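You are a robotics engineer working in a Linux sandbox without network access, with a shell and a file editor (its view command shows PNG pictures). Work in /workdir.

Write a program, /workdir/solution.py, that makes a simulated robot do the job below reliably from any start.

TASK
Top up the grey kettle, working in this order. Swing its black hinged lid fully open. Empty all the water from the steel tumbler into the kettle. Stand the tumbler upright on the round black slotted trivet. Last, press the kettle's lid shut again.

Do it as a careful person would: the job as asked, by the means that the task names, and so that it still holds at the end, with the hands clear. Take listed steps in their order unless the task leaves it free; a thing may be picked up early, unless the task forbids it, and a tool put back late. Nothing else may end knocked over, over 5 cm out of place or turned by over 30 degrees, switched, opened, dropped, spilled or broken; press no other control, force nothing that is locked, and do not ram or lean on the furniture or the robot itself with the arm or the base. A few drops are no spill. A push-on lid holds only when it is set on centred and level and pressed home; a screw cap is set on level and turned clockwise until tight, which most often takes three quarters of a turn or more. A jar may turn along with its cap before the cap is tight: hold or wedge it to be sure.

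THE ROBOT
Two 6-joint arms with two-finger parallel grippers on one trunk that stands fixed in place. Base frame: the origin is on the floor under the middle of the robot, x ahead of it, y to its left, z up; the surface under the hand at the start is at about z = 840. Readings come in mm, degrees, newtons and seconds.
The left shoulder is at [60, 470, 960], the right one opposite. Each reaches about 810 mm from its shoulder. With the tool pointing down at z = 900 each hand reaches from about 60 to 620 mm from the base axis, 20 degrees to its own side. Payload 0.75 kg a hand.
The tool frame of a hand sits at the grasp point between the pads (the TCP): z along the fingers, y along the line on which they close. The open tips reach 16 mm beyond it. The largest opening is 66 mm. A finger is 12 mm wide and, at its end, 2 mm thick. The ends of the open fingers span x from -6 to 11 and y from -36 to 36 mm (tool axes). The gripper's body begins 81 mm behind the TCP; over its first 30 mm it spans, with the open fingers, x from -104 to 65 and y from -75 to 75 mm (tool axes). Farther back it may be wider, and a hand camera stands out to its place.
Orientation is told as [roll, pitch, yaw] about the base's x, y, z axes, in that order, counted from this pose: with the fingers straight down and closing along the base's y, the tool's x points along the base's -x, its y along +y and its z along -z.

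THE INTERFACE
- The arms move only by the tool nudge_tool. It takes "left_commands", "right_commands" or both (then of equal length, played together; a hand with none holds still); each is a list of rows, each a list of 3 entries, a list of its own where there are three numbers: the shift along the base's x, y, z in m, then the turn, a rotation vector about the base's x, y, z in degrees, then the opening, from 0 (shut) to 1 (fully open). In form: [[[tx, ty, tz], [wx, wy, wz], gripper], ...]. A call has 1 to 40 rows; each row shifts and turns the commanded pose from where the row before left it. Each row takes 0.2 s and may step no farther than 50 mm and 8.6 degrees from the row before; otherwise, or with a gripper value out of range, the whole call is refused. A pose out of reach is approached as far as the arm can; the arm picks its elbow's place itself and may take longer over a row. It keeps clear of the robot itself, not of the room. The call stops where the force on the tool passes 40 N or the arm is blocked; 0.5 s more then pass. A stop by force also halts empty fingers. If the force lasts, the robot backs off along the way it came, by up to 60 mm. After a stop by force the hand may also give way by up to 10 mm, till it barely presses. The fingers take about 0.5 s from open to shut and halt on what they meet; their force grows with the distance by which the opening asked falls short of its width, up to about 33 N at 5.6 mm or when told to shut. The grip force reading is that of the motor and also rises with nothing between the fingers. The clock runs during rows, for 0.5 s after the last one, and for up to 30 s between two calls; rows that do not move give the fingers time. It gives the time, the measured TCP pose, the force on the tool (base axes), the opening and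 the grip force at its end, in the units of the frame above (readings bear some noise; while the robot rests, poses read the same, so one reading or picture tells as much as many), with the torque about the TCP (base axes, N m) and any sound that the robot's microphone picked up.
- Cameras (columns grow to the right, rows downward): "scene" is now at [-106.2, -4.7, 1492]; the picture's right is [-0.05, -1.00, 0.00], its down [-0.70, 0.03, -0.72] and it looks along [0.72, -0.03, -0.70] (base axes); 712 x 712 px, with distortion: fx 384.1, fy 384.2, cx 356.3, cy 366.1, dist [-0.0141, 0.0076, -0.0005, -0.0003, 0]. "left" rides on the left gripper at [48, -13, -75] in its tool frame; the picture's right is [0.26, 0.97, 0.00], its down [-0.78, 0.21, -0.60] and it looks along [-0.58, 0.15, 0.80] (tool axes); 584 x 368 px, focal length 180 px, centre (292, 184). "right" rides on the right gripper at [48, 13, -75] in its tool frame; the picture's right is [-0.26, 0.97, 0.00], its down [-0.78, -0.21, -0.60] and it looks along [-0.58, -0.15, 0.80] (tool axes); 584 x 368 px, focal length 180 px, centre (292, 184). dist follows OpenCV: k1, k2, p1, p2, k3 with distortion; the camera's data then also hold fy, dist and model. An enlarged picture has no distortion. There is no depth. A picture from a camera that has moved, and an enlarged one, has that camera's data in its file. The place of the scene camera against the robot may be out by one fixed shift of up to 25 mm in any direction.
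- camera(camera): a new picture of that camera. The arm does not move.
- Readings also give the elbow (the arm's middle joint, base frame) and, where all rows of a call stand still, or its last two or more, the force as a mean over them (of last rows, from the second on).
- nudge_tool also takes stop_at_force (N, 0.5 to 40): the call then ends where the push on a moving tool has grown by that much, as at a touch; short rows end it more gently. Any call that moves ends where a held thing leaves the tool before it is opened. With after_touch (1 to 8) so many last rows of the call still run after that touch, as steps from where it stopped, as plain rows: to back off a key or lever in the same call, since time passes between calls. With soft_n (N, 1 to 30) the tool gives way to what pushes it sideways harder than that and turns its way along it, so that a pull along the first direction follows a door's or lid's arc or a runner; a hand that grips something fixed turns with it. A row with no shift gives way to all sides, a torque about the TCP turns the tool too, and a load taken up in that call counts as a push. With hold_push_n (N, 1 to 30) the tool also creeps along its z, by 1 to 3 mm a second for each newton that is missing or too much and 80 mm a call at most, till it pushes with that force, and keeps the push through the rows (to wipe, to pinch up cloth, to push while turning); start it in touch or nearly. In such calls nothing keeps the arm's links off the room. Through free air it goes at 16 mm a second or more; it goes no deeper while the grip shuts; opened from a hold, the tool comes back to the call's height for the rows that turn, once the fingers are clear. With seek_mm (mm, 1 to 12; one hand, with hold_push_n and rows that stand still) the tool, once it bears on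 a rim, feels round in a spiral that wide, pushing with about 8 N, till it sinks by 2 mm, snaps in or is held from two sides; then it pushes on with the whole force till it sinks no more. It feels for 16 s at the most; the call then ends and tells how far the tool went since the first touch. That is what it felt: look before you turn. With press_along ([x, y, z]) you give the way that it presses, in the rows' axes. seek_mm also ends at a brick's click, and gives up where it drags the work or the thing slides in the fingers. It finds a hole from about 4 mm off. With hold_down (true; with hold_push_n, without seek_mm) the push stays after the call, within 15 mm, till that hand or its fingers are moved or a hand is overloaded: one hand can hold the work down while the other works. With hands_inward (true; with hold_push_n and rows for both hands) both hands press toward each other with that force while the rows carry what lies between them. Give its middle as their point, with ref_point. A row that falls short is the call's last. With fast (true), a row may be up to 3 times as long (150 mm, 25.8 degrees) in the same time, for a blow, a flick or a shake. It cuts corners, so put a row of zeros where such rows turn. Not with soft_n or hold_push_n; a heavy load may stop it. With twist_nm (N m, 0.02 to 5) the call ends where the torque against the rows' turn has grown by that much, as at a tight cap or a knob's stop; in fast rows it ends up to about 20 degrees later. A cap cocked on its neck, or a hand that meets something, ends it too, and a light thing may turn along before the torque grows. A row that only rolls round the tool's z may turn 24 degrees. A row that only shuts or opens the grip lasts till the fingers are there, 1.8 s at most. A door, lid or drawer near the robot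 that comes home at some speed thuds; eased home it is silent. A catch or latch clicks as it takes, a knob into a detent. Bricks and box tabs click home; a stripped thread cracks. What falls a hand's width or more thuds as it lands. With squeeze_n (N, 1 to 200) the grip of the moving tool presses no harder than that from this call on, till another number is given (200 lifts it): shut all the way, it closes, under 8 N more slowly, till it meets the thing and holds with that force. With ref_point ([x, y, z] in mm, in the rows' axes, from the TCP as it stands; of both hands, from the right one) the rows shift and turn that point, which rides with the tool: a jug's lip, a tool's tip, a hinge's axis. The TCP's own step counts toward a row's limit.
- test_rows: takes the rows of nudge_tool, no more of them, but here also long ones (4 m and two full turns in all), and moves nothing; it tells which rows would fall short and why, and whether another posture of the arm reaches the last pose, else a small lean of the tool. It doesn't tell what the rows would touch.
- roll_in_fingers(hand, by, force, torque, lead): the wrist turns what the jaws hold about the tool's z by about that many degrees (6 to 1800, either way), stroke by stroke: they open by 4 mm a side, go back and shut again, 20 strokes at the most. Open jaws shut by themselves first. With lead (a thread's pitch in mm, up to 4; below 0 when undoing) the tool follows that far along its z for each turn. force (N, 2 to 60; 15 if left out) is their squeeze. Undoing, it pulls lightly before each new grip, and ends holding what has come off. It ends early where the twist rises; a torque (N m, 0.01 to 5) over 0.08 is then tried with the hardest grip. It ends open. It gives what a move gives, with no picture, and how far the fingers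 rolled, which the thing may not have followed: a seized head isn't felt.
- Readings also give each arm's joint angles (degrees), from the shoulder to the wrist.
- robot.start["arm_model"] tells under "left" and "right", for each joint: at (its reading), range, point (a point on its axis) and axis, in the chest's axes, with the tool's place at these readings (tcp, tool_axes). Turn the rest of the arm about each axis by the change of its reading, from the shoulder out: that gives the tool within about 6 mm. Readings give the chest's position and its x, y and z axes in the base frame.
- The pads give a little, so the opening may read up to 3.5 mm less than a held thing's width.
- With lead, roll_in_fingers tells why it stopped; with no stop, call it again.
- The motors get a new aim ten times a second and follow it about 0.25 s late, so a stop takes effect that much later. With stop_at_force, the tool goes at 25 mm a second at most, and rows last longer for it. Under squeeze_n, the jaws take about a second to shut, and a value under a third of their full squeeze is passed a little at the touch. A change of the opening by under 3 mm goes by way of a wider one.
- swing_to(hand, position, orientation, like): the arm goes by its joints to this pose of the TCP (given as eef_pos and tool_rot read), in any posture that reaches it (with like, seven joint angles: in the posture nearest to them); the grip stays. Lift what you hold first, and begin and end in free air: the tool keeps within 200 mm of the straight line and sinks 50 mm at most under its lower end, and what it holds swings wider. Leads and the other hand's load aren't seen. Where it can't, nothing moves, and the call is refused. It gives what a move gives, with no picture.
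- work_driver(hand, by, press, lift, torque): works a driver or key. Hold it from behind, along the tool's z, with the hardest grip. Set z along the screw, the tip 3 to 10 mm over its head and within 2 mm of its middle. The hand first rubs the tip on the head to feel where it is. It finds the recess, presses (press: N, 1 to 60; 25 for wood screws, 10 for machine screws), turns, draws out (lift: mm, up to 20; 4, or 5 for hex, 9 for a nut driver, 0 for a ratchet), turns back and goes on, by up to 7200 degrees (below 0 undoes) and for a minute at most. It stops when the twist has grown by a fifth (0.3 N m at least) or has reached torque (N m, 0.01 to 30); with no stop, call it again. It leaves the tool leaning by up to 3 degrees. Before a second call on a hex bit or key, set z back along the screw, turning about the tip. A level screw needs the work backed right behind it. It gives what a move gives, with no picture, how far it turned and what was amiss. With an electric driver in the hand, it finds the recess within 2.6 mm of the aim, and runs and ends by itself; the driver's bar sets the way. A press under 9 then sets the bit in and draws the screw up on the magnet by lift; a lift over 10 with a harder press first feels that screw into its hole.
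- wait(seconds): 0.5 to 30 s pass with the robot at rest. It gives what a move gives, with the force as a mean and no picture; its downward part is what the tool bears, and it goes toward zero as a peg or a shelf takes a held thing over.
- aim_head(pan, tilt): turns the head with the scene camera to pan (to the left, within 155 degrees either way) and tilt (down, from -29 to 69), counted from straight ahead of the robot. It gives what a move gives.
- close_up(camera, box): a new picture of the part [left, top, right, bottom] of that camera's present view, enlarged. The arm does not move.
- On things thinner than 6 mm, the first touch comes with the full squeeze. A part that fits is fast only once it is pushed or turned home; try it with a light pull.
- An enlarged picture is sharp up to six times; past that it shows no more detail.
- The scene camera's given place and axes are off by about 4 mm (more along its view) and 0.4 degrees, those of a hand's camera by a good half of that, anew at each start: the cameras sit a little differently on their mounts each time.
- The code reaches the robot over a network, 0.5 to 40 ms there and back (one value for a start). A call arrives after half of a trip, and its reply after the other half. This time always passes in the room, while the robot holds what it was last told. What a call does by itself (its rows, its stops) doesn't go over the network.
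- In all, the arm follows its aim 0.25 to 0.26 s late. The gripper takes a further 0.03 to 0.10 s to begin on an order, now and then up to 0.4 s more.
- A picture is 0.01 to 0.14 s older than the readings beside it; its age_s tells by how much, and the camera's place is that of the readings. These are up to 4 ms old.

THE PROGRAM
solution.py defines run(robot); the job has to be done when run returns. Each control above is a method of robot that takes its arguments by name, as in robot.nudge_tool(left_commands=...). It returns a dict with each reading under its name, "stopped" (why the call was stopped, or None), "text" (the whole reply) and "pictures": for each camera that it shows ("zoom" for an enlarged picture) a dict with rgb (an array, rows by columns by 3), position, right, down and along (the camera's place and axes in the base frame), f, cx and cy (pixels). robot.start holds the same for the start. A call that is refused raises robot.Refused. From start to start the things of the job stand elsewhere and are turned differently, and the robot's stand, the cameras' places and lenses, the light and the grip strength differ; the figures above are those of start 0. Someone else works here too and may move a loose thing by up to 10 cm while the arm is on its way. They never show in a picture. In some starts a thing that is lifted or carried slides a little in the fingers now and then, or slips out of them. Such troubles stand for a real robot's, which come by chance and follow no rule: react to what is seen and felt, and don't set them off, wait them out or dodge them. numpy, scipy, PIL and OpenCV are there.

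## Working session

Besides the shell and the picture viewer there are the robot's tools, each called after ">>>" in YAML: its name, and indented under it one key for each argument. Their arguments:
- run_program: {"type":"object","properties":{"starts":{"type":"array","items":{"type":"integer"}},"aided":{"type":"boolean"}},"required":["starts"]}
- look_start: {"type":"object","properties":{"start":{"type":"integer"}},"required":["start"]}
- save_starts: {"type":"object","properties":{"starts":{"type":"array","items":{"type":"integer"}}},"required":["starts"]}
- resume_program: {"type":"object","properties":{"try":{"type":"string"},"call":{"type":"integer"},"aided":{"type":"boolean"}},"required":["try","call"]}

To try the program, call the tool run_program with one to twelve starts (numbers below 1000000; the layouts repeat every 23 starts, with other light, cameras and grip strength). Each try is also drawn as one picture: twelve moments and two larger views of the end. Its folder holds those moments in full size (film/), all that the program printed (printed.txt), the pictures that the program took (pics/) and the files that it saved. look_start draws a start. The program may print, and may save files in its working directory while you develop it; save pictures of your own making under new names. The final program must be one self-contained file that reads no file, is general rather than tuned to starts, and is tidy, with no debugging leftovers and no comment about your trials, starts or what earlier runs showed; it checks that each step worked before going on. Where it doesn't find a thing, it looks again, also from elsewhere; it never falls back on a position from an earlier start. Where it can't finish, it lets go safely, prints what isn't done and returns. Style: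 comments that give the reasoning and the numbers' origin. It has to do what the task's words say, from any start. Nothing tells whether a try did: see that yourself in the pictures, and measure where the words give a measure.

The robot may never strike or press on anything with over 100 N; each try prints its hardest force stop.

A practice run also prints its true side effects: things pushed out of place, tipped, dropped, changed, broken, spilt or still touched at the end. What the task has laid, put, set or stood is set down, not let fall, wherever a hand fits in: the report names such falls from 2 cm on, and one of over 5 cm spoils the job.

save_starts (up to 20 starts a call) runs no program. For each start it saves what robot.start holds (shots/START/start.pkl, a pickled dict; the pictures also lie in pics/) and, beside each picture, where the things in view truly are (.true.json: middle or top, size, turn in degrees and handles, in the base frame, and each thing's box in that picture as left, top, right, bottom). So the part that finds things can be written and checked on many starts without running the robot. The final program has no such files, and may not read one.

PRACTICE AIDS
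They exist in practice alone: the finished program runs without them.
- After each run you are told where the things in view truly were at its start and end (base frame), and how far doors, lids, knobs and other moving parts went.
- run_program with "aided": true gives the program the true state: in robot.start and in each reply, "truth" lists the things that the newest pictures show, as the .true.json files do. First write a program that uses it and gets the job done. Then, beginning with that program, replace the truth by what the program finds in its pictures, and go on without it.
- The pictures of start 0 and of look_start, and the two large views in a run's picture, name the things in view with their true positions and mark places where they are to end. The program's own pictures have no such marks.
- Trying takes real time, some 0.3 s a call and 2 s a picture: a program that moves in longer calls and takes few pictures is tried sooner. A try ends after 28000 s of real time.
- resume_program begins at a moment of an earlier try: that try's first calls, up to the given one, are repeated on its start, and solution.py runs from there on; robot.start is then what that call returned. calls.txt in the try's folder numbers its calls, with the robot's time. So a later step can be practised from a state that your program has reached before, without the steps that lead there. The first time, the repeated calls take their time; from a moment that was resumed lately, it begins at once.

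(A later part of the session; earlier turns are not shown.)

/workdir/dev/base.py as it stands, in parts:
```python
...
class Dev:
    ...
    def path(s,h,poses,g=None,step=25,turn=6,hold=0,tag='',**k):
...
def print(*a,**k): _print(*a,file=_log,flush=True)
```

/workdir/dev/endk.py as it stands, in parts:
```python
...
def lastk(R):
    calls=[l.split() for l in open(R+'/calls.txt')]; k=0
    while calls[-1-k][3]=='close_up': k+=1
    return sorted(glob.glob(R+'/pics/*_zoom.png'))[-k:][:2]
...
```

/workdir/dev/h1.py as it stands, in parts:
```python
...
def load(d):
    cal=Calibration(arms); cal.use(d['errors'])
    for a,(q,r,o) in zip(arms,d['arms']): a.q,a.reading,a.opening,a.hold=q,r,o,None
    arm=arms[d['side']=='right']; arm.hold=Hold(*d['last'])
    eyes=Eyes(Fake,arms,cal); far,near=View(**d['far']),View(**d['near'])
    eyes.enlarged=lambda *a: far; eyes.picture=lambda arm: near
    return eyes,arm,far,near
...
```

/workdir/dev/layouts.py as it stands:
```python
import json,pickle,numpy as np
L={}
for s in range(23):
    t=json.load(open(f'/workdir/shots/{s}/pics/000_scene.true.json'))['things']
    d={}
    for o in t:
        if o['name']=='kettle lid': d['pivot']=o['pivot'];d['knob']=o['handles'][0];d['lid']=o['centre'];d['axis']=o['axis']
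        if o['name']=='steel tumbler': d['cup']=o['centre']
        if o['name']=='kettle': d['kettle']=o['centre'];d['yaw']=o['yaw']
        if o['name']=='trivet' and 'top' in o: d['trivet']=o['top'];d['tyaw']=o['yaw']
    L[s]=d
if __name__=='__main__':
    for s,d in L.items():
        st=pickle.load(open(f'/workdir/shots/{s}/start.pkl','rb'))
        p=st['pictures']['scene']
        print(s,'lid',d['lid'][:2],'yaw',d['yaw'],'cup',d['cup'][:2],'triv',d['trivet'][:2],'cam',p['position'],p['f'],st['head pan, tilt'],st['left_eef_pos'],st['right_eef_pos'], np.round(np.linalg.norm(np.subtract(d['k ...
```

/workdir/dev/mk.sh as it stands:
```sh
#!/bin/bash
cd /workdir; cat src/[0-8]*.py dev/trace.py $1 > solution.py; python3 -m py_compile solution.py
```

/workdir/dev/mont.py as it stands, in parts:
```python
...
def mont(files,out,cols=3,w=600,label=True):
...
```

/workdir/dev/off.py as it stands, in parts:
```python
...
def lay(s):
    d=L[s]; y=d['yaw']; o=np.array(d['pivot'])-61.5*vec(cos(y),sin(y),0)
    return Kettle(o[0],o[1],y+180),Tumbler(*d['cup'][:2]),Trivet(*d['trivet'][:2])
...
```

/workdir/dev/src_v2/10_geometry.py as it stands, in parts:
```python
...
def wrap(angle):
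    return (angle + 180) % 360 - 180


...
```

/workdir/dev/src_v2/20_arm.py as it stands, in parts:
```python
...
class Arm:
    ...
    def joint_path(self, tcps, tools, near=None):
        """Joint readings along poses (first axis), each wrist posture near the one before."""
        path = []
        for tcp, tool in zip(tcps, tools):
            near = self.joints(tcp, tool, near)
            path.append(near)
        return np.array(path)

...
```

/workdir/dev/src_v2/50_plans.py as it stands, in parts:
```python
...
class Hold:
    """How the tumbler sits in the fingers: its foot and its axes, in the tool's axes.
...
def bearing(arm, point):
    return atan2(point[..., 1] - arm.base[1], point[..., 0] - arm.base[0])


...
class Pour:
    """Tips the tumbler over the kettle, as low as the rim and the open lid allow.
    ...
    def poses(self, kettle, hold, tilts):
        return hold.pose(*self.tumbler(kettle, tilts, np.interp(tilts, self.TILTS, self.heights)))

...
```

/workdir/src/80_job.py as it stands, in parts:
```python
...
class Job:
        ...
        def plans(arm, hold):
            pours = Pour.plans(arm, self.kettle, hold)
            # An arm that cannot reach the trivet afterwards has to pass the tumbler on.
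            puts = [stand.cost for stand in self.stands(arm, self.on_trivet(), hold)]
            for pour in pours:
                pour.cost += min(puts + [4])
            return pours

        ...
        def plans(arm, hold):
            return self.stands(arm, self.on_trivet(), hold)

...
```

```bash
cd /workdir && python3 - <<'E'
import cv2,numpy as np
R='runs/051_start2318/pics/'
def t(n,w,h): 
    im=cv2.resize(cv2.imread(R+n+'.png'),(w,h),interpolation=cv2.INTER_AREA); cv2.putText(im,n,(4,16),0,.6,(0,255,255),1); return im
a=np.hstack([t(n,540,540) for n in ('184_zoom','186_zoom','219_zoom')])
b=np.hstack([t('185_left',540,340),t('199_left',540,340),cv2.copyMakeBorder(t('205_zoom',340,340),0,0,0,200,0)])
cv2.imwrite('/tmp/m.png',np.vstack([a,b]))
E
cat > dev/w1.py <<'E'
exec(open('/workdir/dev/off.py').read())
for s in range(23):
    k,c,t=lay(s); k.lid=82
    P=sorted([p for a in arms for p in Pour.plans(a,k,Hold())],key=lambda p:p.cost)
    p=P[0]; q=p.arm.joint_path(*p.poses(k,Hold(),p.TILTS))
    print(s,k.place[:2],'h',round(wrap(k.heading)),p.arm.side,'cost',round(p.cost,1),'way-k',round(wrap(p.way-k.heading)),'aside',round(wrap(p.way-p.heading)),'slant',round(wrap(p.heading-bearing(p.arm,k.place))),'drift',p.drift,'aim',p.aim[:2],'fall',p.heights[5:].round(),'elbow',round(q[:,2].min()),'next',[(x.arm.side[0],round(x.cost,1)) for x in P[1:4]])
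E
python3 dev/w1.py
```

```text
0 [444.6  20.3] h -81 right cost 1.6 way-k -162 aside 75 slant -10 drift 25.0 aim [6. 0.] fall [58. 49. 62. 75. 81. 83. 78.] elbow 74 next [('r', np.float64(1.8)), ('r', np.float64(2.0)), ('l', np.float64(3.3))]
1 [496.2  77.9] h 153 left cost 0.6 way-k -130 aside 75 slant -10 drift 0.0 aim [6. 0.] fall [58. 47. 39. 33. 45. 60. 74.] elbow 75 next [('l', np.float64(1.0)), ('l', np.float64(1.3)), ('r', np.float64(3.3))]
2 [412.2  59.1] h -153 right cost 1.2 way-k 139 aside -90 slant 20 drift 0.0 aim [6. 0.] fall [ 68.  62.  68.  82.  90. 105. 111.] elbow 67 next [('r', np.float64(1.3)), ('l', np.float64(1.6)), ('l', np.float64(1.7))]
3 [520.7  37.4] h -80 right cost 1.9 way-k -117 aside 105 slant 10 drift 0.0 aim [6. 0.] fall [86. 85. 84. 78. 82. 82. 87.] elbow 56 next [('r', np.float64(2.1)), ('r', np.float64(2.9)), ('l', np.float64(4.3))]
4 [464.4  49.1] h -98 right cost 1.3 way-k -145 aside 75 slant -10 drift 25.0 aim [6. 0.] fall [58. 47. 44. 58. 73. 87. 88.] elbow 62 next [('r', np.float64(1.5)), ('r', np.float64(1.8)), ('l', np.float64(2.2))]
5 [511.3  35.8] h -134 right cost 1.5 way-k 112 aside -90 slant 20 drift 0.0 aim [20.  0.] fall [60. 53. 52. 53. 53. 55. 51.] elbow 64 next [('r', np.float64(1.6)), ('l', np.float64(1.9)), ('r', np.float64(2.6))]
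6 [466.7 106.4] h 125 left cost 0.8 way-k 128 aside -75 slant 10 drift 0.0 aim [6. 0.] fall [58. 48. 39. 45. 59. 74. 88.] elbow 85 next [('l', np.float64(1.0)), ('l', np.float64(1.4)), ('r', np.float64(5.2))]
7 [548.1  36.7] h 104 left cost 1.1 way-k 149 aside -75 slant 10 drift -25.0 aim [6. 0.] fall [58. 47. 39. 45. 59. 74. 88.] elbow 65 next [('l', np.float64(1.6)), ('l', np.float64(1.7)), ('r', np.float64(5.2))]
8 [597.7 120.3] h -31 left cost 6.4 way-k -87 aside -75 slant -10 drift 0.0 aim [ 0. 18.] fall [153. 146. 140. 138. 136. 134. 132.] elbow 49 next [('l', np.float64(6.5)), ('l', np.float64(6.5))]
9 [498.7 145.6] h -94 left cost 2.3 way-k 158 aside 60 slant 40 drift 25.0 aim [6. 0.] fall [ 60.  64.  73.  83.  91. 100. 112.] elbow 72 next [('l', np.float64(2.3)), ('l', np.float64(3.1))]
10 [554.3  97. ] h -155 left cost 1.7 way-k -172 aside 90 slant -20 drift 0.0 aim [6. 0.] fall [ 68.  76.  86.  97. 108. 120. 132.] elbow 69 next [('l', np.float64(2.2)), ('l', np.float64(2.8))]
11 [520.6 222.9] h 165 left cost 0.9 way-k -123 aside 90 slant -20 drift 0.0 aim [6. 0.] fall [69. 61. 58. 56. 64. 78. 93.] elbow 102 next [('l', np.float64(1.4)), ('l', np.float64(1.5))]
12 [542.1 101.5] h -89 left cost 2.4 way-k 132 aside 60 slant 20 drift 25.0 aim [6. 0.] fall [ 82.  68.  74.  81.  91. 100. 107.] elbow 60 next [('l', np.float64(2.5)), ('l', np.float64(3.6)), ('r', np.float64(7.6))]
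13 [630.9 180. ] h -143 left cost 1.7 way-k -174 aside 90 slant -20 drift 0.0 aim [6. 0.] fall [ 68.  76.  86.  97. 108. 120. 132.] elbow 61 next [('l', np.float64(2.5)), ('l', np.float64(2.7))]
14 [618.5 206.4] h -57 left cost 4.4 way-k 112 aside 60 slant 20 drift 25.0 aim [  0. -18.] fall [112. 107.  94.  93.  92. 100. 106.] elbow 53 next [('l', np.float64(5.0)), ('l', np.float64(5.4))]
15 [446.6  55.7] h -95 right cost 1.1 way-k -146 aside 75 slant -10 drift 25.0 aim [6. 0.] fall [58. 47. 39. 45. 59. 74. 88.] elbow 66 next [('r', np.float64(1.4)), ('r', np.float64(1.8)), ('l', np.float64(2.4))]
16 [395.7  34.6] h -79 right cost 1.1 way-k -160 aside 75 slant -10 drift 25.0 aim [6. 0.] fall [58. 48. 39. 51. 59. 71. 75.] elbow 82 next [('r', np.float64(1.9)), ('r', np.float64(1.9)), ('l', np.float64(3.3))]
17 [354.   84.6] h -146 right cost 1.1 way-k 138 aside -90 slant 20 drift 0.0 aim [6. 0.] fall [ 68.  62.  58.  73.  87.  99. 111.] elbow 70 next [('r', np.float64(1.3)), ('r', np.float64(1.7)), ('l', np.float64(1.8))]
18 [577.2  34.6] h -6 left cost 7.5 way-k -109 aside -75 slant 0 drift -25.0 aim [ 0. 18.] fall [137. 131. 129. 123. 114. 110. 120.] elbow 40 next [('l', np.float64(8.3)), ('l', np.float64(8.7))]
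19 [434.1  77.3] h 118 left cost 0.8 way-k 131 aside -75 slant 10 drift 0.0 aim [6. 0.] fall [58. 47. 39. 33. 45. 60. 74.] elbow 87 next [('l', np.float64(1.1)), ('l', np.float64(1.4)), ('r', np.float64(2.8))]
20 [442.8  88.4] h -148 right cost 1.3 way-k 134 aside -90 slant 20 drift 0.0 aim [6. 0.] fall [69. 62. 58. 56. 56. 68. 79.] elbow 55 next [('r', np.float64(1.6)), ('l', np.float64(1.6)), ('r', np.float64(1.6))]
21 [505.4  49. ] h 157 left cost 0.6 way-k -135 aside 75 slant -10 drift 0.0 aim [6. 0.] fall [58. 47. 39. 34. 48. 62. 75.] elbow 66 next [('l', np.float64(1.3)), ('l', np.float64(1.4)), ('r', np.float64(2.3))]
22 [530.2  89. ] h -160 left cost 1.1 way-k -124 aside 75 slant 40 drift 0.0 aim [6. 0.] fall [59. 48. 39. 45. 59. 74. 88.] elbow 64 next [('l', np.float64(1.7)), ('l', np.float64(2.6)), ('r', np.float64(3.5))]
```

View /tmp/m.png

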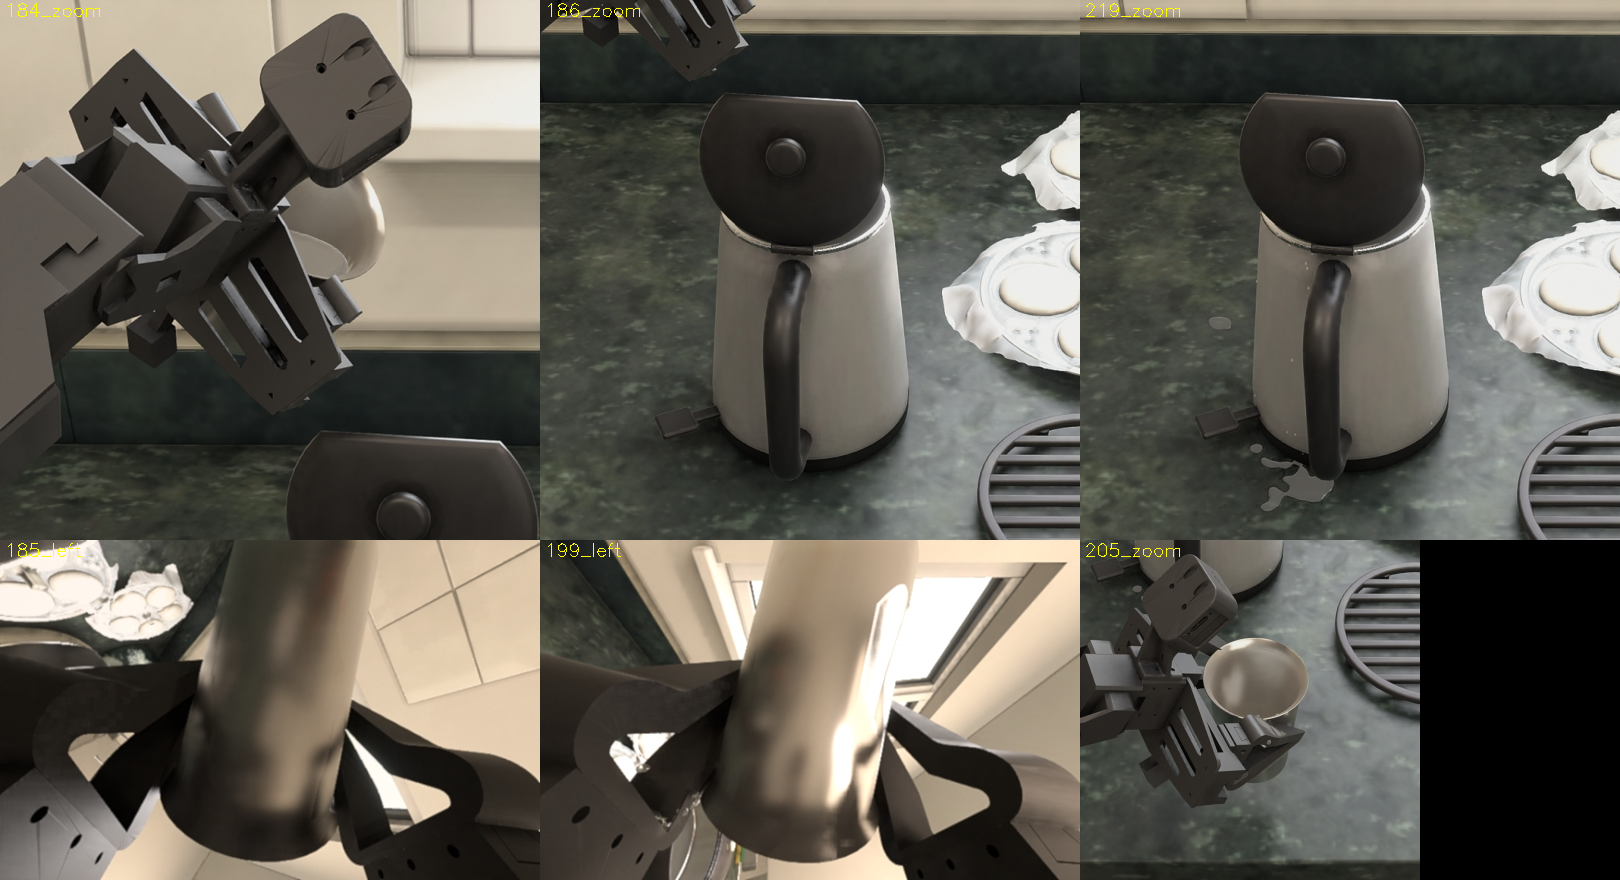

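```bash
cd /workdir && python3 - <<'E'
import json
for o in json.load(open('shots/0/pics/000_scene.true.json')) if isinstance(json.load(open('shots/0/pics/000_scene.true.json')),list) else json.load(open('shots/0/pics/000_scene.true.json')).values(): print(str(o)[:900])
E
dev/mk.sh
```

```text
0.0
[{'name': 'kettle lid', 'centre': [444.0, 23.0, 1039.0], 'handles': [[447.0, 7.0, 1062.0]], 'moves': 'turns', 'axis': [-0.99, -0.16, 0.0], 'pivot': [435.0, 81.0, 1039.0], 'now': -0.0, 'shut_open': [0.0, 82.0], 'box': [290, 313, 354, 355]}, {'name': 'steel tumbler', 'centre': [264.0, 50.0, 888.0], 'size': [76.0, 76.0, 97.0], 'yaw': -94.0, 'tilt': 0, 'foot_top_z': [840.0, 937.0], 'box': [288, 431, 334, 492]}, {'name': 'kettle', 'centre': [440.0, 51.0, 938.0], 'size': [219.0, 156.0, 196.0], 'yaw': 99.0, 'tilt': 0, 'foot_top_z': [840.0, 1036.0], 'handles': [[425.0, 143.0, 953.0]], 'box': [257, 318, 370, 433]}, {'name': 'trivet', 'top': [470.0, -235.0, 858.0], 'size': [122.0, 122.0], 'yaw': 88.0}, {'name': 'trivet', 'centre': [470.0, -235.0, 849.0], 'size': [180.0, 180.0, 18.0], 'yaw': 88.0, 'tilt': 0, 'foot_top_z': [840.0, 858.0], 'box': [405, 359, 486, 420]}, {'name': 'water bowl', 'centre'
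```

>>> run_program:
  starts: [2318]
  aided: true

```text
start 2318: the program ran to its end; ended at 355 s after 256 calls; force stops 0; side effects: none; picture: runs/052_start2318/film.png
truly, at the start (base frame, mm): kettle lid middle [574.0, 35.0, 1039.0], turned to -0.0 degrees (shut 0.0, open 82.0); steel tumbler middle [287.0, -67.0, 888.0], turned -156.0 degrees; kettle middle [546.0, 38.0, 938.0], turned 174.0 degrees; trivet top [460.0, -180.0, 858.0], turned -90.0 degrees; water bowl middle [620.0, 400.0, 872.0], turned -90.0 degrees; trivet middle [460.0, -180.0, 849.0], turned -90.0 degrees; small steel bowl middle [580.0, 650.0, 858.0], turned -90.0 degrees
truly, at the end (base frame, mm): kettle lid middle [573.0, 35.0, 1039.0], turned to -0.0 degrees (shut 0.0, open 82.0); steel tumbler middle [462.0, -176.0, 906.0], turned 173.0 degrees; kettle middle [545.0, 38.0, 938.0], turned 174.0 degrees; trivet top [460.0, -180.0, 858.0], turned -90.0 degrees; water bowl middle [620.0, 400.0, 872.0], turned -90.0 degrees; small steel bowl middle [580.0, 650.0, 858.0], turned -90.0 degrees; trivet middle [460.0, -180.0, 849.0], turned -90.0 degrees
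truly, parts that move: kettle lid turns from 0 (shut) to 82 (open) degrees: -0 at the start, -0 to 82 on the way, -0 at the end; kettle switch turns from 0 (shut) to 14 (open) degrees: -0 at the start, -0 to -0 on the way, 0 at the end; top drawer slides from 0 (shut) to 465 (open) mm: 0 at the start, 0 to 0 on the way, 0 at the end; right burner knob turns from 0 (shut) to 170 (open) degrees: 0 at the start, 0 to 0 on the way, 0 at the end; gas cock turns from 0 (shut) to 90 (open) degrees: -0 at the start, -0 to -0 on the way, -0 at the end; second drawer slides from 0 (shut) to 465 (open) mm: 0 at the start, 0 to 0 on the way, 0 at the end
Done.
```

```bash
cd /workdir && cp dev/final_v3.py solution.py; grep -v "^      " runs/052_start2318/log.txt | cut -c1-330 | sed -n '1,/set_aside/p'; python3 - <<'E'
import sys; sys.path.insert(0,'/workdir/dev'); from mont import mont; from endk import lastk
import glob
R='runs/052_start2318'
L=[f for f in sorted(glob.glob(R+'/pics/*_left.png')) if int(f.split('/')[-1][:3])>160][:5]
mont([lastk(R)[0]]+L,'/tmp/m.png',3,520)
E
```

```text
> calibrate call 0 t 0.0
   gauge -8.0
  look 9 kettle [583.8  37.  840. ] h354.2 lid1.3 (err [6.6 2.4 0. ] h0.2 lid-0.0) trivet [ 464.8 -178.5  840. ] (err [4.8 1.5]) cup [290.8 -66.1 840. ] (err [3.8 0.9 0.5] tilt 0) cpu 1.4
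   sightings 20 [11, 9] worst misfit 0.52
   errors [4.85, 5.73, -7.06, -0.3, 0.21, -0.49, -1.19, 0.15, -0.36, 2.56, -3.32, 0.83, 0.12, 0.16, -3.56, 2.33, 1.26, -1.54, 0.55, 2.56, -0.16, -0.13, 0.0, -1.34, -0.56, 0.18, 3.3, -0.28, 2.2, -0.09, 0.46, 2.78, -3.24, 1.9, 2.5, -0.25, -4.99, -0.24, -0.16, 0.07]
  look 111 kettle [585.  34. 840.] h353.6 lid1.0 (err [ 7.8 -0.6  0. ] h-0.4 lid-0.0) trivet [ 465.6 -180.8  840. ] (err [ 5.6 -0.8]) cup [292.7 -66.8 840. ] (err [5.7 0.2 0.5] tilt 0) cpu 0.6
> swing_by_knob KnobPinch{'arm': 'left', 'turn': 120.0, 'lean': 70.0, 'swivel': 0.0, 'cost': 2.9} False call 111 t 126.9
  confirm 116 left kettle [583.9  31.7 841.2] h353.6 lid1.0 (err [ 6.7 -2.9  1.2] h-0.4 lid-0.0)
    settle left calls 0 e 62 left [-0.1  0.3  0.1] 0.7 z [0.1] 
    settle left calls 0 e 57 left [ 0.5  0.3 -0. ] 0.2 z [-0.] 
  look 130 kettle [585.2  33.9 840. ] h353.6 lid79.6 (err [ 8.  -0.7  0. ] h-0.4 lid82.0) trivet [ 465.6 -180.8  840. ] (err [ 5.6 -0.8]) cup [293.  -66.5 840. ] (err [6.  0.5 0.5] tilt 0) cpu 0.7
> empty_tumbler call 130 t 162.0
> fetch   call 130 t 162.0
> pick_up Stand{'arm': 'left', 'place': [293.0, -66.5, 840.0], 'heading': -66.3, 'cost': 0.0} call 130 t 162.0
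  confirm 136  cup [293.  -66.5 840. ] (err [6.  0.5 0.5] tilt 0)
    settle left calls 1 e 121 left [0.6 0.9 1. ] 0.6 z [0.9 1. ] 
  confirm 140 left cup [291.5 -68.3 841.2] (err [ 4.5 -1.3  1.7] tilt 0)
    settle left calls 0 e 114 left [-0.2 -1.   1.1] 0.5 z [1.1] 
  hold 146 [10.  61.2 26.8  0. ] open 59.3 tilt 1.7 err [2.6 1.4 1.9] true tilt 2
<  fetch Pour{'arm': 'left', 'heading': -39.7, 'way': -129.7, 'drift': 0.0, 'aim': [0.0, 18.0, 0.0], 'heights': [198.0, 178.8, 159.6, 153.1, 153.1, 151.9, 155.7, 158.3, 157.1, 161.0, 164.0, 166.1], 'cost': 13.1}
  confirm 147  kettle [585.5  33.9 840. ] h353.6 lid79.6 (err [ 8.3 -0.7  0. ] h-0.4 lid82.0)
  hold 151 [10.4 61.2 27.2  0.3] open 59.3 tilt 0.7 err [6.3 4.9 0.8] true tilt 0
> tip_out Pour{'arm': 'left', 'heading': -39.7, 'way': -129.7, 'drift': 0.0, 'aim': [0.0, 18.0, 0.0], 'heights': [198.0, 178.8, 159.6, 153.1, 153.1, 151.9, 155.7, 158.3, 157.1, 161.0, 164.0, 166.1], 'cost': 13.1} call 151 t 199.2
  confirm 152  kettle [585.5  33.9 840. ] h353.6 lid79.6 (err [ 8.3 -0.7  0. ] h-0.4 lid82.0)
  hold 155 [11.2 59.  26.1 -0.1] open 58.8 tilt 44.3 err [ 7.2  4.9 -1.3] true tilt 43
  confirm 156  kettle [585.5  33.9 840. ] h353.6 lid79.6 (err [ 8.3 -0.7  0. ] h-0.4 lid82.0)
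    settle left calls 1 e 39 left [0.4 0.1 1.3] 0.2 z [2.3 1.3] 
  hold 163 [11.6 59.4 26.1 -0.1] open 58.4 tilt 107.8 err [ 5.6  0.4 -3.2] true tilt 107
> fetch   call 164 t 225.4
> set_aside left right call 164 t 225.4
```

View /tmp/m.png

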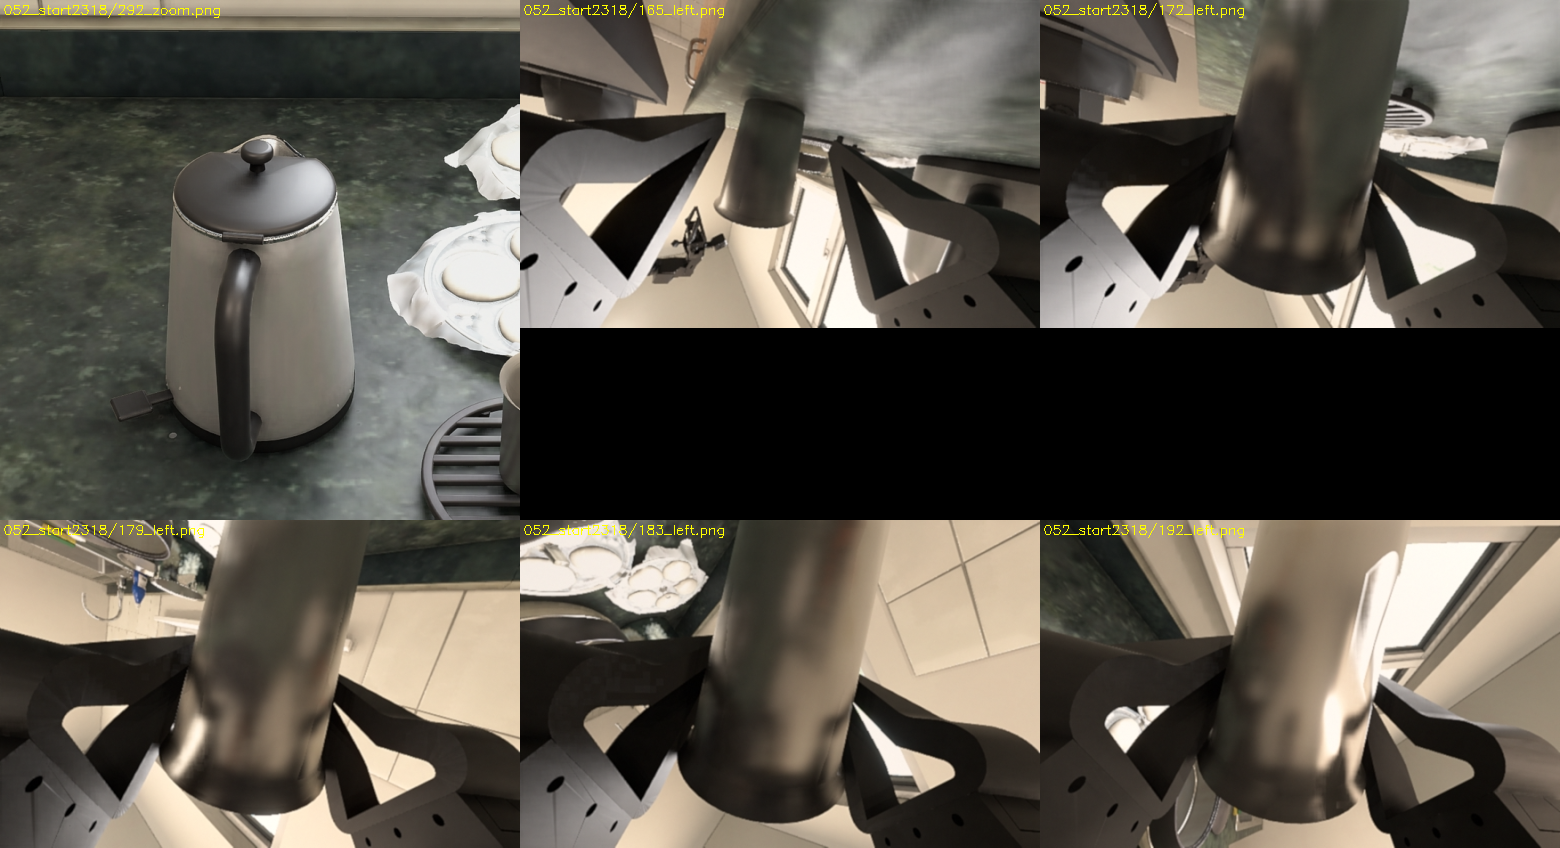

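```bash
cd /workdir; md5sum solution.py dev/final_v3.py; cat src/[0-8]*.py | md5sum; wc -l solution.py src/*; ls; ls runs 2>/dev/null | tail -5
```

```text
f45629547b5a8d48ea75cd4f25f252f4  solution.py
f45629547b5a8d48ea75cd4f25f252f4  dev/final_v3.py
f45629547b5a8d48ea75cd4f25f252f4  -
  1983 solution.py
    12 src/00_head.py
   150 src/10_geometry.py
   286 src/20_arm.py
   160 src/30_calibration.py
   251 src/40_shapes.py
   398 src/50_plans.py
   239 src/60_eyes.py
   487 src/80_job.py
  3966 total
__pycache__
dev
pics
runs
shots
solution.py
src
start0
051_start2319
051_start2320
051_start2321
051_start2322
052_start2318
```

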